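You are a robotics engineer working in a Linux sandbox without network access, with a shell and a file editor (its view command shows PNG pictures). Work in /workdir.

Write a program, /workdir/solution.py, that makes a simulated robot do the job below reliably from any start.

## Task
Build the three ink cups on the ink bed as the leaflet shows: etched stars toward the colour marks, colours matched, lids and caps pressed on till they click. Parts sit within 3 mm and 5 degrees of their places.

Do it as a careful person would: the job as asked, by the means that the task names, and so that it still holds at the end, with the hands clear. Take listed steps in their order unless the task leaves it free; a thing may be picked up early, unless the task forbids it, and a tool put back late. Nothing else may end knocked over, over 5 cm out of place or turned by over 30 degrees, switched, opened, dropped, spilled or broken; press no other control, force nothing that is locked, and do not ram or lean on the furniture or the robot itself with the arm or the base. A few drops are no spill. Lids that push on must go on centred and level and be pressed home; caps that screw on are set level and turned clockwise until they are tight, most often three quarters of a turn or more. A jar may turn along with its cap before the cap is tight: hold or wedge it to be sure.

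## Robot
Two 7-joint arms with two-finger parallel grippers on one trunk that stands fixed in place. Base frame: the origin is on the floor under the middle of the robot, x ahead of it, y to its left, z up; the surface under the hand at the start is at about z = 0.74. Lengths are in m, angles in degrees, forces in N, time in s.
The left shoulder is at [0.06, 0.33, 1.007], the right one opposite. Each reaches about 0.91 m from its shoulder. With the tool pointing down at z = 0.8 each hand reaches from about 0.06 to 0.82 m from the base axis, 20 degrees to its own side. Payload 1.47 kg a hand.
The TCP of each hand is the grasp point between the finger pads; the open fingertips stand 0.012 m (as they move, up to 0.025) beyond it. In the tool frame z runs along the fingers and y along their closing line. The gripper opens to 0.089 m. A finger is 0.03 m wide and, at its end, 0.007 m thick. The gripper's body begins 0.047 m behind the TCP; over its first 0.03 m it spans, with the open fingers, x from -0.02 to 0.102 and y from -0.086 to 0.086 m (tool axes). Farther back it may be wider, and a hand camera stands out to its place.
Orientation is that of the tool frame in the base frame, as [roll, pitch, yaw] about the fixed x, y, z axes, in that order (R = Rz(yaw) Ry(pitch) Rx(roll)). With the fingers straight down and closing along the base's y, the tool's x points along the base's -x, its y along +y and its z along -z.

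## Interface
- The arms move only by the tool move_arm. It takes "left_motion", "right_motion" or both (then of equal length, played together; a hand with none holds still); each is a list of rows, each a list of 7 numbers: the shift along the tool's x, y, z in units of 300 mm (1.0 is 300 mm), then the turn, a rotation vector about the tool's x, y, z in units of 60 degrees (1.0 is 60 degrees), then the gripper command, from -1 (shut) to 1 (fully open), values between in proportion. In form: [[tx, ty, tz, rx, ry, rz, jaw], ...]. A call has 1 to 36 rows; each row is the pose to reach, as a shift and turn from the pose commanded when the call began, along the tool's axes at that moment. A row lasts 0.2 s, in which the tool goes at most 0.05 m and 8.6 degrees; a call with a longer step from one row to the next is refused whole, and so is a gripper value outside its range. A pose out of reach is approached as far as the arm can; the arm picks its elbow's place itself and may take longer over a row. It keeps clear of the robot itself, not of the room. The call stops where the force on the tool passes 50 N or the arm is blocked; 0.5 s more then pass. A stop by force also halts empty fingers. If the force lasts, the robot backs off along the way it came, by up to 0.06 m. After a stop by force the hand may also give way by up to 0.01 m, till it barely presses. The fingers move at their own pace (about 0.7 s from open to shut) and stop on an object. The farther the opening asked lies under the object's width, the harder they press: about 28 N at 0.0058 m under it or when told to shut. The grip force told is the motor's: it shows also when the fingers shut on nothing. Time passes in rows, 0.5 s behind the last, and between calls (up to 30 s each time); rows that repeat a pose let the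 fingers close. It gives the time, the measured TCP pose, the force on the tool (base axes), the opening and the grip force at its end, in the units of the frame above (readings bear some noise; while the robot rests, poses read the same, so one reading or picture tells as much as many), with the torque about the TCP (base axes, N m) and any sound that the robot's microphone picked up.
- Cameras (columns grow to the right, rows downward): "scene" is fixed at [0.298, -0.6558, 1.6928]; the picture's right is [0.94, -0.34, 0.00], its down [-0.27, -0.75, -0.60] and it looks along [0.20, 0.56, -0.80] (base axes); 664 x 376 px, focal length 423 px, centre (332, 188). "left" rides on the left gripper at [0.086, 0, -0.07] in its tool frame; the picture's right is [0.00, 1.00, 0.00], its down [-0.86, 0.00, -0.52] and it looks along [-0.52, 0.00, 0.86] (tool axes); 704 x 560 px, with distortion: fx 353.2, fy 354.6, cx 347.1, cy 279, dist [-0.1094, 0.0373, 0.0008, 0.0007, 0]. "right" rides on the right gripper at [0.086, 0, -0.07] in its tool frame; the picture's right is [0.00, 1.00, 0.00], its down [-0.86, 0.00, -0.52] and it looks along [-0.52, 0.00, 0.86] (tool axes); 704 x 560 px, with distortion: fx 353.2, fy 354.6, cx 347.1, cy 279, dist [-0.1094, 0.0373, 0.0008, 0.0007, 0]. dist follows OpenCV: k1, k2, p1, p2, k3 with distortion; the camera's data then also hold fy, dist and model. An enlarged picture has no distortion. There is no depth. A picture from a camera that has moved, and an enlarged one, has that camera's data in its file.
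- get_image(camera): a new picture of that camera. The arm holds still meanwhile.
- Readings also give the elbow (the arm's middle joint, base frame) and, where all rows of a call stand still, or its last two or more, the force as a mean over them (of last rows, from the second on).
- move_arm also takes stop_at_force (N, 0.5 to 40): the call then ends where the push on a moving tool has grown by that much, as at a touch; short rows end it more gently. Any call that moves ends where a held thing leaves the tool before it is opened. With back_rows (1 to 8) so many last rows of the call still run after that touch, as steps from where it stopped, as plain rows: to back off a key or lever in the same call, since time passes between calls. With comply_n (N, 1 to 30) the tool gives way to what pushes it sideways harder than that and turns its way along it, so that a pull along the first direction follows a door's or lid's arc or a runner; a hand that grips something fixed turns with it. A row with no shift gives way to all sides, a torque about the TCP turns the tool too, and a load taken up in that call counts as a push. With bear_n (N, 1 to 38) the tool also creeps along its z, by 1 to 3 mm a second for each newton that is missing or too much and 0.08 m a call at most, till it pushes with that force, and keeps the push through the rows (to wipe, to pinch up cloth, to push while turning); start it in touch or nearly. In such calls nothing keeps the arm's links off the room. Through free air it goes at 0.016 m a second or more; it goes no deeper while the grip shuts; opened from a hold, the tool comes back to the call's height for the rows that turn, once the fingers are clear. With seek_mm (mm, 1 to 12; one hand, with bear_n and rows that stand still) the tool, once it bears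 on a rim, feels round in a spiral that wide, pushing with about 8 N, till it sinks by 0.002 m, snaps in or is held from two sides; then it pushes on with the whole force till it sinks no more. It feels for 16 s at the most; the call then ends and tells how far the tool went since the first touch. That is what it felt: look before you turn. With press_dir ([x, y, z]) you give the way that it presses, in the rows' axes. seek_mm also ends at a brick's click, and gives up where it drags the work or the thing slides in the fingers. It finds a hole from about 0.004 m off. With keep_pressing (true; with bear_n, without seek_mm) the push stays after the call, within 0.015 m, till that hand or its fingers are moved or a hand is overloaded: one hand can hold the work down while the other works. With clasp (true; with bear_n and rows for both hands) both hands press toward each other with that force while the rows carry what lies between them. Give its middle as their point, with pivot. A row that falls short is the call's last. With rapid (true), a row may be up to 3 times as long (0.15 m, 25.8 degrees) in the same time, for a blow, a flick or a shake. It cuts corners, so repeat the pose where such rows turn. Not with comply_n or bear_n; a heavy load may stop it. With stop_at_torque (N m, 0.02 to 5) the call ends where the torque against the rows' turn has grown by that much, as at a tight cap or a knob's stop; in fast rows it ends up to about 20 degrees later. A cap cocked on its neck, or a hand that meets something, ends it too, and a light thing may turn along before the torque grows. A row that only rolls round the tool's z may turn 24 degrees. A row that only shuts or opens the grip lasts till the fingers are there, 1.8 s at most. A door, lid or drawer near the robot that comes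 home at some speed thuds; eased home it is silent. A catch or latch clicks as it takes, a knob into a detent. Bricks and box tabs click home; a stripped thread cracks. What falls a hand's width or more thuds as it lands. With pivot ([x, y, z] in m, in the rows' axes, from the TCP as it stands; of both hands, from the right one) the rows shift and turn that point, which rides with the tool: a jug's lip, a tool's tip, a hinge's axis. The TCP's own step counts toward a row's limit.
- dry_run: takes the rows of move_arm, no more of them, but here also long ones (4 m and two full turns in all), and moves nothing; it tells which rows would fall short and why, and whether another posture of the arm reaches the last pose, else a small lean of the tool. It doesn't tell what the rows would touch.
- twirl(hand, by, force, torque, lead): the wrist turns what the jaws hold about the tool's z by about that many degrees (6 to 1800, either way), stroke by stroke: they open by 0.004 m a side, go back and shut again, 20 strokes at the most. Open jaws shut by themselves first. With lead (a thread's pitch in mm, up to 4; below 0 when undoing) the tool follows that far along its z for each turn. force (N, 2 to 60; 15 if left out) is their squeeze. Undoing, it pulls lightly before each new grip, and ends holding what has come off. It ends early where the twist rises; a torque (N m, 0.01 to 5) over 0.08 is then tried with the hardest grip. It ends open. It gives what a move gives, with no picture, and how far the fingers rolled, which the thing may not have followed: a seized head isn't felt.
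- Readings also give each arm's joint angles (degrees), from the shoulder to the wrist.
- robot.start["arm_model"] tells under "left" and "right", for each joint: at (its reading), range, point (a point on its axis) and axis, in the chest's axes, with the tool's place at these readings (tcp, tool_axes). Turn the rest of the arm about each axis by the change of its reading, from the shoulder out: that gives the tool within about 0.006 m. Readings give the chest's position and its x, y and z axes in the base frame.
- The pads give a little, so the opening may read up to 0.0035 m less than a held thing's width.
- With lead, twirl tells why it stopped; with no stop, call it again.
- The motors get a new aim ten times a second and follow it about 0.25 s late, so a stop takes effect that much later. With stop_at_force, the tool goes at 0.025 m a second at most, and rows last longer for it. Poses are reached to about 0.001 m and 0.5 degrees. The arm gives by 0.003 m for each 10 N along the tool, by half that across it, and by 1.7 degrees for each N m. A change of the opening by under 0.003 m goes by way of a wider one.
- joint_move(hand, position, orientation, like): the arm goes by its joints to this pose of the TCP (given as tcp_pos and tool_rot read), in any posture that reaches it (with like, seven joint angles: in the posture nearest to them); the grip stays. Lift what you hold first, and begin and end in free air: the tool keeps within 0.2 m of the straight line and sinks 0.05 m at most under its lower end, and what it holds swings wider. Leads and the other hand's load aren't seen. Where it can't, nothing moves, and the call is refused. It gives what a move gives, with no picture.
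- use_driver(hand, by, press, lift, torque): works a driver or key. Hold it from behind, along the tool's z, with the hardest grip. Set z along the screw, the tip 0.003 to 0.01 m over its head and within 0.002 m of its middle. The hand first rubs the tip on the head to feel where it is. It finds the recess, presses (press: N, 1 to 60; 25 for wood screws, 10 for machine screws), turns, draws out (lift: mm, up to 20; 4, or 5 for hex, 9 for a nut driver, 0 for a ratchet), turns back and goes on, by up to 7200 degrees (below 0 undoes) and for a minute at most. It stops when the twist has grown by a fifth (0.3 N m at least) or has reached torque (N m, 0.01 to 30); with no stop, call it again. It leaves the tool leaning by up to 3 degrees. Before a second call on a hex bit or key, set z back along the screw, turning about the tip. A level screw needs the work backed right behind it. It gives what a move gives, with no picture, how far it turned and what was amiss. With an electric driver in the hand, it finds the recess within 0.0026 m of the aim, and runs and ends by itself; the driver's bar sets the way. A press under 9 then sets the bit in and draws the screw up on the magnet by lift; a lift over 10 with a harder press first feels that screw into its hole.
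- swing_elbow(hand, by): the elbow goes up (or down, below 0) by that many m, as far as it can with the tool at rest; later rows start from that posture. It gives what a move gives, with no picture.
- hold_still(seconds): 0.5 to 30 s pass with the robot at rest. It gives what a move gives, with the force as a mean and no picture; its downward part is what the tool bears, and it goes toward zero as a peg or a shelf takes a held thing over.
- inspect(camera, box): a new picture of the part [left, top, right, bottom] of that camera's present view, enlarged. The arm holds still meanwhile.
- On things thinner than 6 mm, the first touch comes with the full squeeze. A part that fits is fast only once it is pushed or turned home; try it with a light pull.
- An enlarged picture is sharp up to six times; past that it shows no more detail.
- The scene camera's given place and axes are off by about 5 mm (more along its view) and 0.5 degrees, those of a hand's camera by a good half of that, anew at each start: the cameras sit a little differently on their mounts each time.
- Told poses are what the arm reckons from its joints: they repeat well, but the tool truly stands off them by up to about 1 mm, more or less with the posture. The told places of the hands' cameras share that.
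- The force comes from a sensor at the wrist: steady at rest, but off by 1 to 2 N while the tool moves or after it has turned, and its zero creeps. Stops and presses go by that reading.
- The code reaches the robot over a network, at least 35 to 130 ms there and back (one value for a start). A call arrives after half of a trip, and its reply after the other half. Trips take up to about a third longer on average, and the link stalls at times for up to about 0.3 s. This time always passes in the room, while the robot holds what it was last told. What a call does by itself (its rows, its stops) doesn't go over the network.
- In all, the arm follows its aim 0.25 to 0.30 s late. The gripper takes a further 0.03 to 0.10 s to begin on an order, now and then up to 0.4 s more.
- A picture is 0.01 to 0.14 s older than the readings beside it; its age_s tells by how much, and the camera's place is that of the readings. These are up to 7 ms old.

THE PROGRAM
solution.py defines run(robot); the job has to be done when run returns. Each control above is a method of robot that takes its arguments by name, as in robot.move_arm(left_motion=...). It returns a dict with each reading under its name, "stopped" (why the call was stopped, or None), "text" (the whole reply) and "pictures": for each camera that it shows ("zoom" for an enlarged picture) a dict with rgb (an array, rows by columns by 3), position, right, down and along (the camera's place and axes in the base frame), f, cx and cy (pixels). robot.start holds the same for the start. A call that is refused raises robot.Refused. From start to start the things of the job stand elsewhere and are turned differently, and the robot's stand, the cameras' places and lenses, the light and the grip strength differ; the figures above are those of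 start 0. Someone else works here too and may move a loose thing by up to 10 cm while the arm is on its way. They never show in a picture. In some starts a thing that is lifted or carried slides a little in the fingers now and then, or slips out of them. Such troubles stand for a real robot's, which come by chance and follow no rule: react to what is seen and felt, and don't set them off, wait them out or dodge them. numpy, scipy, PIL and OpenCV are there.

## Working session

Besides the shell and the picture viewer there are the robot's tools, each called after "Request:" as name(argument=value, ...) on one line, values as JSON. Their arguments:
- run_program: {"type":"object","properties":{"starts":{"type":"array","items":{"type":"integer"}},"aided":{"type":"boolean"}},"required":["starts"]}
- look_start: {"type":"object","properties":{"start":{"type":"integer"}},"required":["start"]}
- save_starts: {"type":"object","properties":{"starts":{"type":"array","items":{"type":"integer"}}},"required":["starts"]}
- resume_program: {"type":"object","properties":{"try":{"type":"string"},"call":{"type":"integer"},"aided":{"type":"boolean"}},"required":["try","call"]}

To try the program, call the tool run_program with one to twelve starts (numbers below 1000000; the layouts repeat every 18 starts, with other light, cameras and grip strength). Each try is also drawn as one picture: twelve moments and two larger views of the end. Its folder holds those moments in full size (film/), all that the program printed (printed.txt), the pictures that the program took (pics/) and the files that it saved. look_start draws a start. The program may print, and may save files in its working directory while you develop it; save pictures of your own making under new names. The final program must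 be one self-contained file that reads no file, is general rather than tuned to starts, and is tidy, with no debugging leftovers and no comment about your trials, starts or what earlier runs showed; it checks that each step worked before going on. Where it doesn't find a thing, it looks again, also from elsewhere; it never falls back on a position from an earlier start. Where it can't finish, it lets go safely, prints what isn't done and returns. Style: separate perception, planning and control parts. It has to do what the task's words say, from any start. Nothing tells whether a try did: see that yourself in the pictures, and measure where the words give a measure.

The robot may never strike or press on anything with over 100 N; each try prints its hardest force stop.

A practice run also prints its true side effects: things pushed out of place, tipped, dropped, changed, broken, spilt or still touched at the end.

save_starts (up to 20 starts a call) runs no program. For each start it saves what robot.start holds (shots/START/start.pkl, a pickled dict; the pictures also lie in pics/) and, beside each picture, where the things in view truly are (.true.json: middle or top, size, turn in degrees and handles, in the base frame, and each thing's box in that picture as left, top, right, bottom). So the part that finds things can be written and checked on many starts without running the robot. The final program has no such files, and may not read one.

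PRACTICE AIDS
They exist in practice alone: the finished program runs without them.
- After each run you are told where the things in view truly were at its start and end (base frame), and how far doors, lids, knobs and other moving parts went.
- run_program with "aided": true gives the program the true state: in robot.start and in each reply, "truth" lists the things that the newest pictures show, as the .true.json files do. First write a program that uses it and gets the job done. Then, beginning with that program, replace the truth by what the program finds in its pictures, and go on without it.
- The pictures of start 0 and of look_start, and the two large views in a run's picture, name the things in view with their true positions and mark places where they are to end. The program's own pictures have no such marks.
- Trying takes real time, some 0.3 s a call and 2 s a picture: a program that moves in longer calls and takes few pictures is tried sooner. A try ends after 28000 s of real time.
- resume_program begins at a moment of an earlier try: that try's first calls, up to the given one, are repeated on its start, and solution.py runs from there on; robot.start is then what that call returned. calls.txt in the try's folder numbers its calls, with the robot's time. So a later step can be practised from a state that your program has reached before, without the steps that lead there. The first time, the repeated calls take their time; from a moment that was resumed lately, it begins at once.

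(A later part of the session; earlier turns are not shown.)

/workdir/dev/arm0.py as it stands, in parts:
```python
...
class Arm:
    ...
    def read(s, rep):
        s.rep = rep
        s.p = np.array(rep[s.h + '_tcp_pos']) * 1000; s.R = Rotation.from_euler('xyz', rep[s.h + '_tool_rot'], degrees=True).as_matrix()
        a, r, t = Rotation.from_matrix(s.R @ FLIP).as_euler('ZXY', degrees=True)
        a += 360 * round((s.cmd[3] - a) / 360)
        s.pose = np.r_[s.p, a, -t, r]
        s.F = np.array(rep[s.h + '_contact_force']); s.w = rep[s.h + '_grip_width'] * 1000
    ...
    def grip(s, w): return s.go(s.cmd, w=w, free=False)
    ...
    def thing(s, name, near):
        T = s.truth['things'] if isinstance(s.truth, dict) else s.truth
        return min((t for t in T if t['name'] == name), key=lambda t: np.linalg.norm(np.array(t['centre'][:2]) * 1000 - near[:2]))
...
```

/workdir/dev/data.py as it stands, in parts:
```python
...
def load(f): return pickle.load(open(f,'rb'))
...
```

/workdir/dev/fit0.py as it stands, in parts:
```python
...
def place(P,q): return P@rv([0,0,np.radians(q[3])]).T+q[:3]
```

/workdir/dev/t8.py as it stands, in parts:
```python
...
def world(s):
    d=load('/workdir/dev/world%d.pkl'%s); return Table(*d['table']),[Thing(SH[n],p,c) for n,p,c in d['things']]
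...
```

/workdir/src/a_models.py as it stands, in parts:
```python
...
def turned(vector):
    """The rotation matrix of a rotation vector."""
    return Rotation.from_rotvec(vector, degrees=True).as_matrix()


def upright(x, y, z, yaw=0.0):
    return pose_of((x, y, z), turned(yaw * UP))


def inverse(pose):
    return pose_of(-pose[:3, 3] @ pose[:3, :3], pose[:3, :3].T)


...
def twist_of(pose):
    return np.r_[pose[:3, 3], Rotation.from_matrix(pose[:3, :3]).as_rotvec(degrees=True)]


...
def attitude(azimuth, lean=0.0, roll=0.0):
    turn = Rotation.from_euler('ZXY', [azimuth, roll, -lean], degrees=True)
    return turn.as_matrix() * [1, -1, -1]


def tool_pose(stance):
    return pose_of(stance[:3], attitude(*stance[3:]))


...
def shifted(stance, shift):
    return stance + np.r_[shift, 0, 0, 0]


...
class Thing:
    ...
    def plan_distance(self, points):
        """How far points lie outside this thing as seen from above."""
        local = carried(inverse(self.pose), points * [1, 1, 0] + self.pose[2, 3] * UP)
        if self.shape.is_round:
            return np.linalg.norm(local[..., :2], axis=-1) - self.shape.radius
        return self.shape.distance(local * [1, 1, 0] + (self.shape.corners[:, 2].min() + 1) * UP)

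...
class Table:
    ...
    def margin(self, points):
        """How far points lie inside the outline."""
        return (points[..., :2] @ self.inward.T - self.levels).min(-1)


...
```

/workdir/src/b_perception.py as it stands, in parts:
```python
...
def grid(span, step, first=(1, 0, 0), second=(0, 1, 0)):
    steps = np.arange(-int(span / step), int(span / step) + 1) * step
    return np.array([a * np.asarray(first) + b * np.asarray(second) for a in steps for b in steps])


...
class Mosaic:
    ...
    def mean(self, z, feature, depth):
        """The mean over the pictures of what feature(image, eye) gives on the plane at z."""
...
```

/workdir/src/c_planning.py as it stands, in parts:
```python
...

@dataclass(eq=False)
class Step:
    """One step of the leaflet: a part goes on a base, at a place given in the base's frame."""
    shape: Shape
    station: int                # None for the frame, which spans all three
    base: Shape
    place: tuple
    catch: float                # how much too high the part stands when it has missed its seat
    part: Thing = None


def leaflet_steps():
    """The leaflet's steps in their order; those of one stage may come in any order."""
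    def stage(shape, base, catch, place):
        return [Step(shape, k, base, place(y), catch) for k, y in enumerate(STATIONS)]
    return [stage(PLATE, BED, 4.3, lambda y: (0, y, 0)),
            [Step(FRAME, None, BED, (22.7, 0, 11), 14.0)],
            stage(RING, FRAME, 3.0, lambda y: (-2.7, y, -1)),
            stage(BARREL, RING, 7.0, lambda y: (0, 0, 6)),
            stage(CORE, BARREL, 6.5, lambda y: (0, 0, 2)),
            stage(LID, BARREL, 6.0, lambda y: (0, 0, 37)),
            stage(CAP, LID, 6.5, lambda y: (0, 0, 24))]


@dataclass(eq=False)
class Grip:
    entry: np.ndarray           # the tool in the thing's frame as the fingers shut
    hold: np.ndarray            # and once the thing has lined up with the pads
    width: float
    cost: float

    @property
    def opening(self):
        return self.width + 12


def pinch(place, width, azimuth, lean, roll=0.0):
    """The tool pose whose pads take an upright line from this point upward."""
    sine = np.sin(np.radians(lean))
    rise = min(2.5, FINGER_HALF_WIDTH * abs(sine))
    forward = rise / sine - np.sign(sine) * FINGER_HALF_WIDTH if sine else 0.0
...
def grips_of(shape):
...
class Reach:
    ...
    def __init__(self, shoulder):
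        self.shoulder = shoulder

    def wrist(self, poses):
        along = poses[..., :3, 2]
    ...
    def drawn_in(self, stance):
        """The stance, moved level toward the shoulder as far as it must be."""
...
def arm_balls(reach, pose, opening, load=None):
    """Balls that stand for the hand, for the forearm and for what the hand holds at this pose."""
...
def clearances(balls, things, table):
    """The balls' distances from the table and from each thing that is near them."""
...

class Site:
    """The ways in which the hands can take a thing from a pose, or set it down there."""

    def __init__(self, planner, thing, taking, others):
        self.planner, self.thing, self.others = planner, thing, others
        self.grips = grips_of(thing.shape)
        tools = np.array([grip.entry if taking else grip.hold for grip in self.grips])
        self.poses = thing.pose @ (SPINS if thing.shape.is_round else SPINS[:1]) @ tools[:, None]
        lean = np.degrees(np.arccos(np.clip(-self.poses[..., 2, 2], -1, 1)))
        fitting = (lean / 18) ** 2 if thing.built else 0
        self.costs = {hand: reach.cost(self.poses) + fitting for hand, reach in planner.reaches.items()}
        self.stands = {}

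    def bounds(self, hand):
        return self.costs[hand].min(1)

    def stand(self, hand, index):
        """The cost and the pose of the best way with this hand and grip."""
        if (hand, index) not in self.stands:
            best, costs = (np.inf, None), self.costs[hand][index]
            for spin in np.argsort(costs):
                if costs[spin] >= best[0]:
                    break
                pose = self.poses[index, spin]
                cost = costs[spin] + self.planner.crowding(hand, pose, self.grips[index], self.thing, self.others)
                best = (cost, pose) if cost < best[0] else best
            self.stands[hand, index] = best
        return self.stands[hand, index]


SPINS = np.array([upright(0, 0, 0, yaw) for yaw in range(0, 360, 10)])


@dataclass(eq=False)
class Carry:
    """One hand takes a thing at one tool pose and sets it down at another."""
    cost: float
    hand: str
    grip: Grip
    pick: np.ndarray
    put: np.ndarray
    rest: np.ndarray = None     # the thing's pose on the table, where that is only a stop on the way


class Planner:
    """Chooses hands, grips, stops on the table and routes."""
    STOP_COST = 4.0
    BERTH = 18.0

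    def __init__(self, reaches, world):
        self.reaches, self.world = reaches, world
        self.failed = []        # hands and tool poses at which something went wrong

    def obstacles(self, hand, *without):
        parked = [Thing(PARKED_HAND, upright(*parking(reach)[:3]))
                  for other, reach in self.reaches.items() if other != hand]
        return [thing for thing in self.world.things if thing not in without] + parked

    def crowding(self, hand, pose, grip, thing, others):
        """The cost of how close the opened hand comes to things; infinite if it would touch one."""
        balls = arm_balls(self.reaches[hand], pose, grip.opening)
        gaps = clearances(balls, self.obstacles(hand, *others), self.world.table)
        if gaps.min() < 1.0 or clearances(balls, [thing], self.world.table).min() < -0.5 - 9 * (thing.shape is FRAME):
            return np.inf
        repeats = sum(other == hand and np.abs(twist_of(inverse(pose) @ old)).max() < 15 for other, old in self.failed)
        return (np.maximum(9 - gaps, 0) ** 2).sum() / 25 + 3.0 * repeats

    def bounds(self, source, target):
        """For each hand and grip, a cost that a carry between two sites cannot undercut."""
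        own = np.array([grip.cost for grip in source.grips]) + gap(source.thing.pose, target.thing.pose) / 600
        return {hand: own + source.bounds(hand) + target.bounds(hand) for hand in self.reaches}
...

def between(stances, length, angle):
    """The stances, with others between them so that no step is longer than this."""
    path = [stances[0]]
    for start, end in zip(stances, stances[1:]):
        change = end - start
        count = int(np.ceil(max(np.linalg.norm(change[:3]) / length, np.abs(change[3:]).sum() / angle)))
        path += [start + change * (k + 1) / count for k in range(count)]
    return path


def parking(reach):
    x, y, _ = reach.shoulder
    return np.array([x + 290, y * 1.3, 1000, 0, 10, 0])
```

```bash
cd /workdir; python3 - <<'EOF'
p='src/c_planning.py'; s=open(p).read()
s=s.replace("return (np.maximum(9 - gaps, 0) ** 2).sum() / 25 + 3.0 * repeats","return (np.maximum(9 - gaps[1:], 0) ** 2).sum() / 25 + 3.0 * repeats")
a=s.index('class Site:'); b=s.index('@dataclass(eq=False)\nclass Carry')
s=s[:a]+'''SPINS = np.array([upright(0, 0, 0, yaw) for yaw in range(0, 360, 10)])


class Site:
    """The ways in which the hands can take a thing from a pose, or set it down there."""

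    def __init__(self, planner, thing, pose, taking=False, fitting=False, coming=()):
        self.planner, self.thing, self.pose, self.coming = planner, thing, pose, list(coming)
        self.grips = grips_of(thing.shape)
        tools = np.array([grip.entry if taking else grip.hold for grip in self.grips])
        self.poses = pose @ (SPINS if thing.shape.is_round else SPINS[:1]) @ tools[:, None]
        lean = np.degrees(np.arccos(np.clip(-self.poses[..., 2, 2], -1, 1)))
        self.costs = {hand: reach.cost(self.poses) + fitting * (lean / 18) ** 2
                      for hand, reach in planner.reaches.items()}
        self.bounds = {hand: costs.min(1) for hand, costs in self.costs.items()}
        self.grip_costs = np.array([grip.cost for grip in self.grips])
        self.stands = {}

    def stand(self, hand, index):
        """The cost and the tool pose of the best way with this hand and grip."""
        if (hand, index) not in self.stands:
            best, costs = (np.inf, None), self.costs[hand][index]
            others = self.planner.obstacles(hand, self.thing) + self.coming
            for spin in np.argsort(costs):
                if costs[spin] >= best[0]:
                    break
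                pose = self.poses[index, spin]
                cost = costs[spin] + self.planner.crowding(hand, pose, self.grips[index], others)
                best = (cost, pose) if cost < best[0] else best
            self.stands[hand, index] = best
        return self.stands[hand, index]

    def least_cost(self):
        least = np.inf
        for bound, hand, index in ranked({hand: self.grip_costs + self.bounds[hand] for hand in self.bounds}):
            if bound < least:
                least = min(least, self.grip_costs[index] + self.stand(hand, index)[0])
        return least


def ranked(bounds):
    return sorted((bound, hand, index) for hand in bounds for index, bound in enumerate(bounds[hand]) if bound < np.inf)


'''+s[b:]
a=s.index('@dataclass(eq=False)\nclass Carry'); b=s.index('def between(')
s=s[:a]+'''@dataclass(eq=False)
class Carry:
    """One hand takes a thing at one tool pose and sets it down at another."""
    cost: float
    thing: Thing
    hand: str
    grip: Grip
    pick: np.ndarray
    put: np.ndarray
    rest: np.ndarray = None     # the thing's pose on the table, where that is only a stop on the way


class Planner:
    """Chooses hands, grips, stops on the table and routes."""
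    STOP_COST = 4.0
    BERTH = 18.0

    def __init__(self, reaches, world):
        self.reaches, self.world = reaches, world
        self.failed = []        # hands and tool poses at which something went wrong

    def obstacles(self, hand, *without):
        parked = [Thing(PARKED_HAND, upright(*reach.parking[:3]))
                  for other, reach in self.reaches.items() if other != hand]
        return [thing for thing in self.world.things if thing not in without] + parked

    def crowding(self, hand, pose, grip, others):
        """The cost of how close the opened hand comes to things; infinite if it would touch one."""
        gaps = clearances(arm_balls(self.reaches[hand], pose, grip.opening), others, self.world.table)
        repeats = sum(other == hand and np.abs(twist_of(inverse(pose) @ old)).max() < 15 for other, old in self.failed)
        return (np.maximum(9 - gaps[1:], 0) ** 2).sum() / 25 + 2.0 * repeats if gaps.min() > 1.0 else np.inf

    @staticmethod
    def bounds(source, target):
        """For each hand and grip, a cost that a carry between two sites cannot undercut."""
        own = source.grip_costs + gap(source.pose, target.pose) / 600
        return {hand: own + source.bounds[hand] + target.bounds[hand] for hand in source.bounds}

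    def carry(self, source, target, limit=np.inf):
        """The cheapest carry between two sites, if one costs less than the limit."""
        best = None
        for cost, hand, index in ranked(self.bounds(source, target)):
            for site in source, target:
                cost += site.stand(hand, index)[0] - site.bounds[hand][index] if cost < limit else 0
            if cost < limit:
                limit, best = cost, Carry(cost, source.thing, hand, source.grips[index],
                                          source.stand(hand, index)[1], target.stand(hand, index)[1])
        return best

    def free_spots(self, thing):
        """Poses on the table at which a thing would lie well apart from all others."""
        shape, table = thing.shape, self.world.table
        places = grid(520, 40) + (560, self.world.bed.pose[1, 3], table.z)
        places = places[(table.margin(places) > 110) & (places[:, 0] > 370) & (places[:, 0] < 770)]
        outline = np.vstack([shape.outline[::3, :3], shape.skin[::3]]) * [1, 1, 0]
        spots = []
        for yaw in [0] if shape.is_round else range(0, 360, 30):
            points = places[:, None] + outline @ turned(yaw * UP).T
            room = np.min([other.plan_distance(points).min(1) for other in self.world.things if other is not thing], 0)
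            spots += [upright(*place, yaw) for place in places[(room > 25) & (table.margin(points).min(1) > 90)]]
        return spots

    def carry_by_stop(self, source, target, limit=np.inf, coming=()):
        """The first of two carries by way of a stop on the table, if they cost less than the limit."""
        stops, best = [], None
        for spot in self.free_spots(source.thing):
            down, up = Site(self, source.thing, spot), Site(self, source.thing, spot, taking=True, coming=coming)
            legs = [min(map(np.min, self.bounds(*leg).values())) for leg in ((source, down), (up, target))]
            stops.append((sum(legs) + self.STOP_COST, down, up))
        for rank, (bound, down, up) in enumerate(sorted(stops, key=lambda stop: stop[0])[:60]):
            if bound >= limit or best and rank > 12:
                break
            first = self.carry(source, down, limit - self.STOP_COST)
            second = first and self.carry(up, target, limit - self.STOP_COST - first.cost)
            if second:
                limit = first.cost + second.cost + self.STOP_COST
                best, first.rest, first.cost = first, down.pose, limit
        return best

    def plan(self, things, seat):
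        """The first carry on the cheapest way by which one of the things gets to a seat."""
        sites = [(Site(self, thing, thing.pose, taking=True), Site(self, thing, seat, fitting=True)) for thing in things]
        best = None
        for source, target in sites:
            best = self.carry(source, target, best.cost if best else np.inf) or best
        for least, source, target in sorted(((source.least_cost(), source, target) for source, target in sites),
                                            key=lambda option: option[0]):
            if least + target.least_cost() + self.STOP_COST + 0.5 < (best.cost if best else np.inf):
                best = self.carry_by_stop(source, target, best.cost if best else np.inf) or best
        return best

    def rescue(self, thing, seat, coming):
        """A carry that takes a thing from where the coming parts would shut it in; None if they will not."""
        if self.world.bed.plan_distance(thing.pose[:3, 3]) > 160:
            return None
        now, later = (Site(self, thing, thing.pose, taking=True, coming=things) for things in ((), coming))
        if later.least_cost() <= now.least_cost() + self.STOP_COST:
            return None
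        return self.carry_by_stop(now, Site(self, thing, seat, fitting=True), coming=coming)

    def is_clear(self, hand, stance, opening, load=None):
        balls = arm_balls(self.reaches[hand], tool_pose(stance), opening, load)
        return clearances(balls, self.obstacles(hand), self.world.table).min() > self.BERTH

    def lookout(self, hand, stance, opening, load=None):
        """A stance over a working one, from which the hand's camera sees the work past what it holds."""
        azimuth, lean = np.radians(stance[3:5])
        back = 0 if load is None else -60 * np.tan(max(lean, 0)) * np.array([np.cos(azimuth), np.sin(azimuth), 0])
        options = [self.reaches[hand].drawn_in(shifted(stance, back + rise * UP)) for rise in range(85, 200, 15)]
        return next((option for option in options if self.is_clear(hand, option, opening, load)), options[-1])

    def route(self, hand, start, goal, opening, load=None):
        """Stances that lead up from the start, across over everything and down to the goal."""
        reach = self.reaches[hand]
        for extra, inward in product(range(0, 241, 20), (0, 120, 240)):
            ends = [np.r_[stance[:2], max(start[2] + 25 * (load is not None), goal[2]) + extra, stance[3:]]
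                    for stance in (start, goal)]
            if inward:
                middle = np.mean(ends, 0)
                way = (reach.shoulder - middle[:3]) * [1, 1, 0]
                hub = middle[:3] + way / np.linalg.norm(way) * min(inward, np.linalg.norm(way) - 380)
                ends[1:1] = [np.r_[hub, start[3:]], np.r_[hub, goal[3:]]]
            across = [reach.drawn_in(stance) for stance in between(ends, 40, 8)]
            if all(self.is_clear(hand, stance, opening, load) for stance in across):
                up, down = between([start, ends[0]], 30, 8)[1:-1], between([ends[-1], goal], 30, 8)[1:]
                return [reach.drawn_in(stance) for stance in up + across + down]
        return None


'''+s[b:]
a=s.index('\n\ndef parking(')
s=s[:a]+'''

def viewpoint(point, azimuth, lean, distance):
    """The stance at which a point lies in the middle of the hand's picture."""
    return np.r_[point - attitude(azimuth, lean) @ (CAMERA_PLACE + distance * CAMERA_ALONG), azimuth, lean, 0]
'''
s=s.replace('''        self.shoulder = shoulder
''','''        self.shoulder = shoulder
        self.parking = np.array([shoulder[0] + 290, shoulder[1] * 1.3, 1000, 0, 10, 0])
''')
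s=s.replace('''    catch: float                # how much too high the part stands when it has missed its seat
    part: Thing = None
''','''    catch: float                # how much too high the part stands when it has missed its seat
    lead: float                 # from how high above its seat it can touch something
''')
a=s.index('    def stage(shape'); b=s.index('@dataclass(eq=False)\nclass Grip')
s=s[:a]+'''    def stage(shape, base, catch, lead, place):
        return [Step(shape, k, base, place(y), catch, lead) for k, y in enumerate(STATIONS)]
    return [stage(PLATE, BED, 4.3, 5, lambda y: (0, y, 0)),
            [Step(FRAME, None, BED, (22.7, 0, 11), 14, 16)],
            stage(RING, FRAME, 3, 4, lambda y: (-2.7, y, -1)),
            stage(BARREL, RING, 7, 8, lambda y: (0, 0, 6)),
            stage(CORE, BARREL, 6.5, 42, lambda y: (0, 0, 2)),
            stage(LID, BARREL, 6, 20, lambda y: (0, 0, 37)),
            stage(CAP, LID, 6.5, 7, lambda y: (0, 0, 24))]


'''+s[b:]
open(p,'w').write(s)
EOF
grep -n "stopped\|short" runs/*/printed.txt | cut -c1-330 | awk -F: '!s[$3$4]++' | head -12; head -c 1500 runs/012_start0/calls.txt; python3 -c "
import pickle
d=pickle.load(open('shots/0/start.pkl','rb')); print([k for k in d]); print(d['chest position'],d['chest axes']); print([(j['range']) for j in d['arm_model']['left']['joints']] if 'joints' in d['arm_model']['left'] else d['arm_model']['left'])"
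```

```text
runs/003_start0/printed.txt:20:chest axes: [[1.0, 0.0001, 0.0], [-0.0001, 1.0, -0.0001], [0.0, 0.0001, 1.0]] dict_keys(['stopped', 'text', 'clock', 'left_tcp_pos', 'left_tool_rot', 'left_contact_force', 'left_wrist_torque', 'left_grip_width', 'left_gripper_force', 'left_joint angles', 'left_elbow', 'right_tcp_pos', 'right_tool_r
runs/003_start0/printed.txt:21:taken dict_keys(['stopped', 'text', 'taken', 'truth', 'pictures']) 3.4683337211608887
runs/004_start0/printed.txt:18:right hand out of reach, approached as far as the arm can: row 8 (row 8: the arm is stretched; short by 0.013 m and 1.0 degrees)
runs/006_start0/printed.txt:46:touch right [ 419.6 -420.3  752.4] [-0.1  0.1 -0.2] F [ 0.1 -0.4  0.9] T [0.06, 0.02, 0.0] w 0.0888 0.0 q [120.1, -12.3, -137.6, 149.0, -21.7, 23.2, 1.9] stopped in row 11 (right hand): the force on the tool changed by as much as was asked; the commanded pose now lies on the row's line, as far alon
runs/006_start0/printed.txt:48:touch right [ 419.7 -420.4  759.6] [ 0.1 -0.  -0.1] F [-0.6 -0.5  0.8] T [0.08, -0.07, 0.01] w 0.0667 0.1 q [115.4, -11.3, -132.7, 149.0, -20.5, 24.7, 0.9] stopped in row 7 (right hand): the force on the tool changed by as much as was asked; the commanded pose now lies on the row's line, as far alo
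runs/006_start0/printed.txt:50:touch right [ 419.7 -419.5  761.8] [ 0.1 -0.  -0.1] F [-0.3 -0.1  0.6] T [0.03, -0.03, 0.02] w 0.0559 0.3 q [112.1, -11.4, -129.4, 149.0, -21.1, 25.2, 1.3] stopped in row 6 (right hand): the force on the tool changed by as much as was asked; the commanded pose now lies on the row's line, as far alo
runs/006_start0/printed.txt:52:touch right [ 419.5 -420.2  763.6] [ 0.1 -0.  -0. ] F [0.2 0.  0.5] T [0.02, -0.02, -0.01] w 0.044 0.1 q [109.2, -11.5, -126.6, 149.0, -21.8, 25.7, 1.7] stopped in row 6 (right hand): the force on the tool changed by as much as was asked; the commanded pose now lies on the row's line, as far along 
runs/006_start0/printed.txt:54:touch right [ 420.3 -419.9  765.3] [-0.2 -0.2  0. ] F [0.4 0.1 0. ] T [-0.02, 0.03, 0.01] w 0.0219 0.1 q [106.7, -12.2, -124.1, 148.5, -23.1, 26.6, 3.1] stopped in row 4 (right hand): the force on the tool changed by as much as was asked; the commanded pose now lies on the row's line, as far along 
runs/006_start0/printed.txt:56:touch right [ 419.3 -419.5  764.4] [ 0.2  0.2 -0.1] F [ 0.   0.1 -0.1] T [-0.01, 0.03, 0.0] w 0.0 21.3 q [104.9, -12.6, -122.6, 148.9, -24.7, 26.1, 3.9] stopped in row 5 (right hand): the force on the tool changed by as much as was asked; the commanded pose now lies on the row's line, as far along 
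runs/008_start10/printed.txt:3:watch left [686.8 175.6 923.8  21.9 -15.4  -0.1] dev [0. 0. 0.] F [ 2.8 -0.1 -1.1] T [0.07, 0.49, -0.13] w 88.8 0.1 ['left hand out of reach, approached as far as the arm can: row 16 (row 16: the arm is stretched; short by 0.011 m and 4.0 degrees)'] []
runs/009_start0/printed.txt:5:  push 4 left [ 652.    -0.5  783.6 -179.8   -0.1   -0.1] dev [ 1.6 -0.5  0. ] F [ 0.   0.2 -2.9] T [-0.01, -0.1, 0.02] w 55.9 27.8 ["stopped in row 6 (left hand): the force on the tool changed by as much as was asked; the commanded pose now lies on the row's line, as far along as the tool got"] []
runs/009_start0/printed.txt:11:  push 4 left [670.9  -0.4 798.3   0.   20.    0.1] dev [ 1.  -0.4  0. ] F [-0.5  0.3  0.7] T [-0.06, -0.07, -0.02] w 50.0 28.2 ["stopped in row 6 (left hand): the force on the tool changed by as much as was asked; the commanded pose now lies on the row's line, as far along as the tool got"] []
1 5.6 s move_arm
2 11.2 s move_arm
3 13.0 s move_arm
4 14.2 s move_arm
5 15.8 s move_arm
6 17.5 s move_arm
7 19.1 s move_arm
8 23.4 s move_arm
9 24.4 s move_arm
10 24.5 s get_image
11 25.5 s move_arm
12 25.6 s get_image
13 27.1 s move_arm
14 34.7 s move_arm
15 34.8 s get_image
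16 35.8 s move_arm
17 36.8 s move_arm
18 36.8 s get_image
19 41.7 s move_arm
20 42.9 s move_arm
21 44.3 s move_arm
22 46.0 s move_arm
23 47.6 s move_arm
24 49.4 s move_arm
25 50.4 s move_arm
26 50.5 s get_image
27 51.5 s move_arm
28 51.5 s get_image
29 53.2 s move_arm
30 65.7 s move_arm
31 65.7 s get_image
32 67.1 s move_arm
33 68.3 s move_arm
34 68.3 s get_image
35 72.3 s move_arm
36 77.1 s move_arm
37 79.9 s move_arm
38 81.0 s move_arm
39 83.8 s move_arm
40 85.4 s move_arm
41 90.6 s move_arm
42 91.9 s move_arm
43 92.0 s get_image
44 93.1 s move_arm
45 94.2 s move_arm
46 94.2 s get_image
47 95.4 s move_arm
48 95.5 s get_image
49 98.8 s move_arm
50 104.5 s move_arm
51 104.5 s get_image
52 105.5 s move_arm
53 106.5 s move_arm
54 106.5 s get_image
55 111.1 s move_arm
56 114.0 s move_arm
57 115.2 s move_arm
58 116.5 s move_arm
59 118.1 s move_arm
60 119.6 s move_arm
61 122.4 s move_arm
62 124.2 s move_arm
63 124.2 s get_image
64 125.2 s move_arm
65 125.3 s get_image
66 127.0 s move_arm
67 143.1 s move_arm
68 143.1 s get_image
69 144.1 s move_arm
70 145.1 s move_arm
71 145.2 s get_image
72 147.3 s move_arm
73 148.4 s move_arm
74 149.8 s move_arm
75 151.4 s move_arm
76 152.8 s move_arm
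77 154.5 s move_arm
78['stopped', 'text', 'clock', 'left_tcp_pos', 'left_tool_rot', 'left_contact_force', 'left_wrist_torque', 'left_grip_width', 'left_gripper_force', 'left_joint angles', 'left_elbow', 'right_tcp_pos', 'right_tool_rot', 'right_contact_force', 'right_wrist_torque', 'right_grip_width', 'right_gripper_force', 'right_joint angles', 'right_elbow', 'chest position', 'chest axes', 'pictures', 'arm_model']
[0.0002, -0.0002, 1.0071] [[1.0, 0.0, 0.0], [0.0, 1.0, 0.0], [0.0, 0.0, 1.0]]
{'at': [38.86, -15.78, -14.63, 125.5, -4.22, 69.81, -153.75], 'range': [[-175.0, 175.0], [-116.0, 118.0], [-175.0, 175.0], [-3.0, 181.0], [-175.0, 175.0], [-95.0, 178.0], [-175.0, 175.0]], 'point': [[0.06, 0.33, 0.0], [0.06, 0.33, 0.0], [-0.002, 0.38, 0.282], [0.0444, 0.3596, 0.2958], [0.3592, 0.2109, 0.2503], [0.3592, 0.2109, 0.2503], [0.4275, 0.1774, 0.1534]], 'axis': [[0.0, 0.0, -1.0], [0.6275, 0.7786, 0.0], [0.2117, -0.1706, -0.9623], [0.4179, 0.9059, -0.0687], [-0.8422, 0.4146, 0.3446], [0.4418, 0.8971, 0.0004], [-0.0007, -0.0001, 1.0]], 'slides': [False, False, False, False, False, False, False], 'tcp': [0.4276, 0.1774, 0.0036], 'tool_axes': [[-1.0, -0.0006, -0.0007], [-0.0006, 1.0, 0.0001], [0.0007, 0.0001, -1.0]]}
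```

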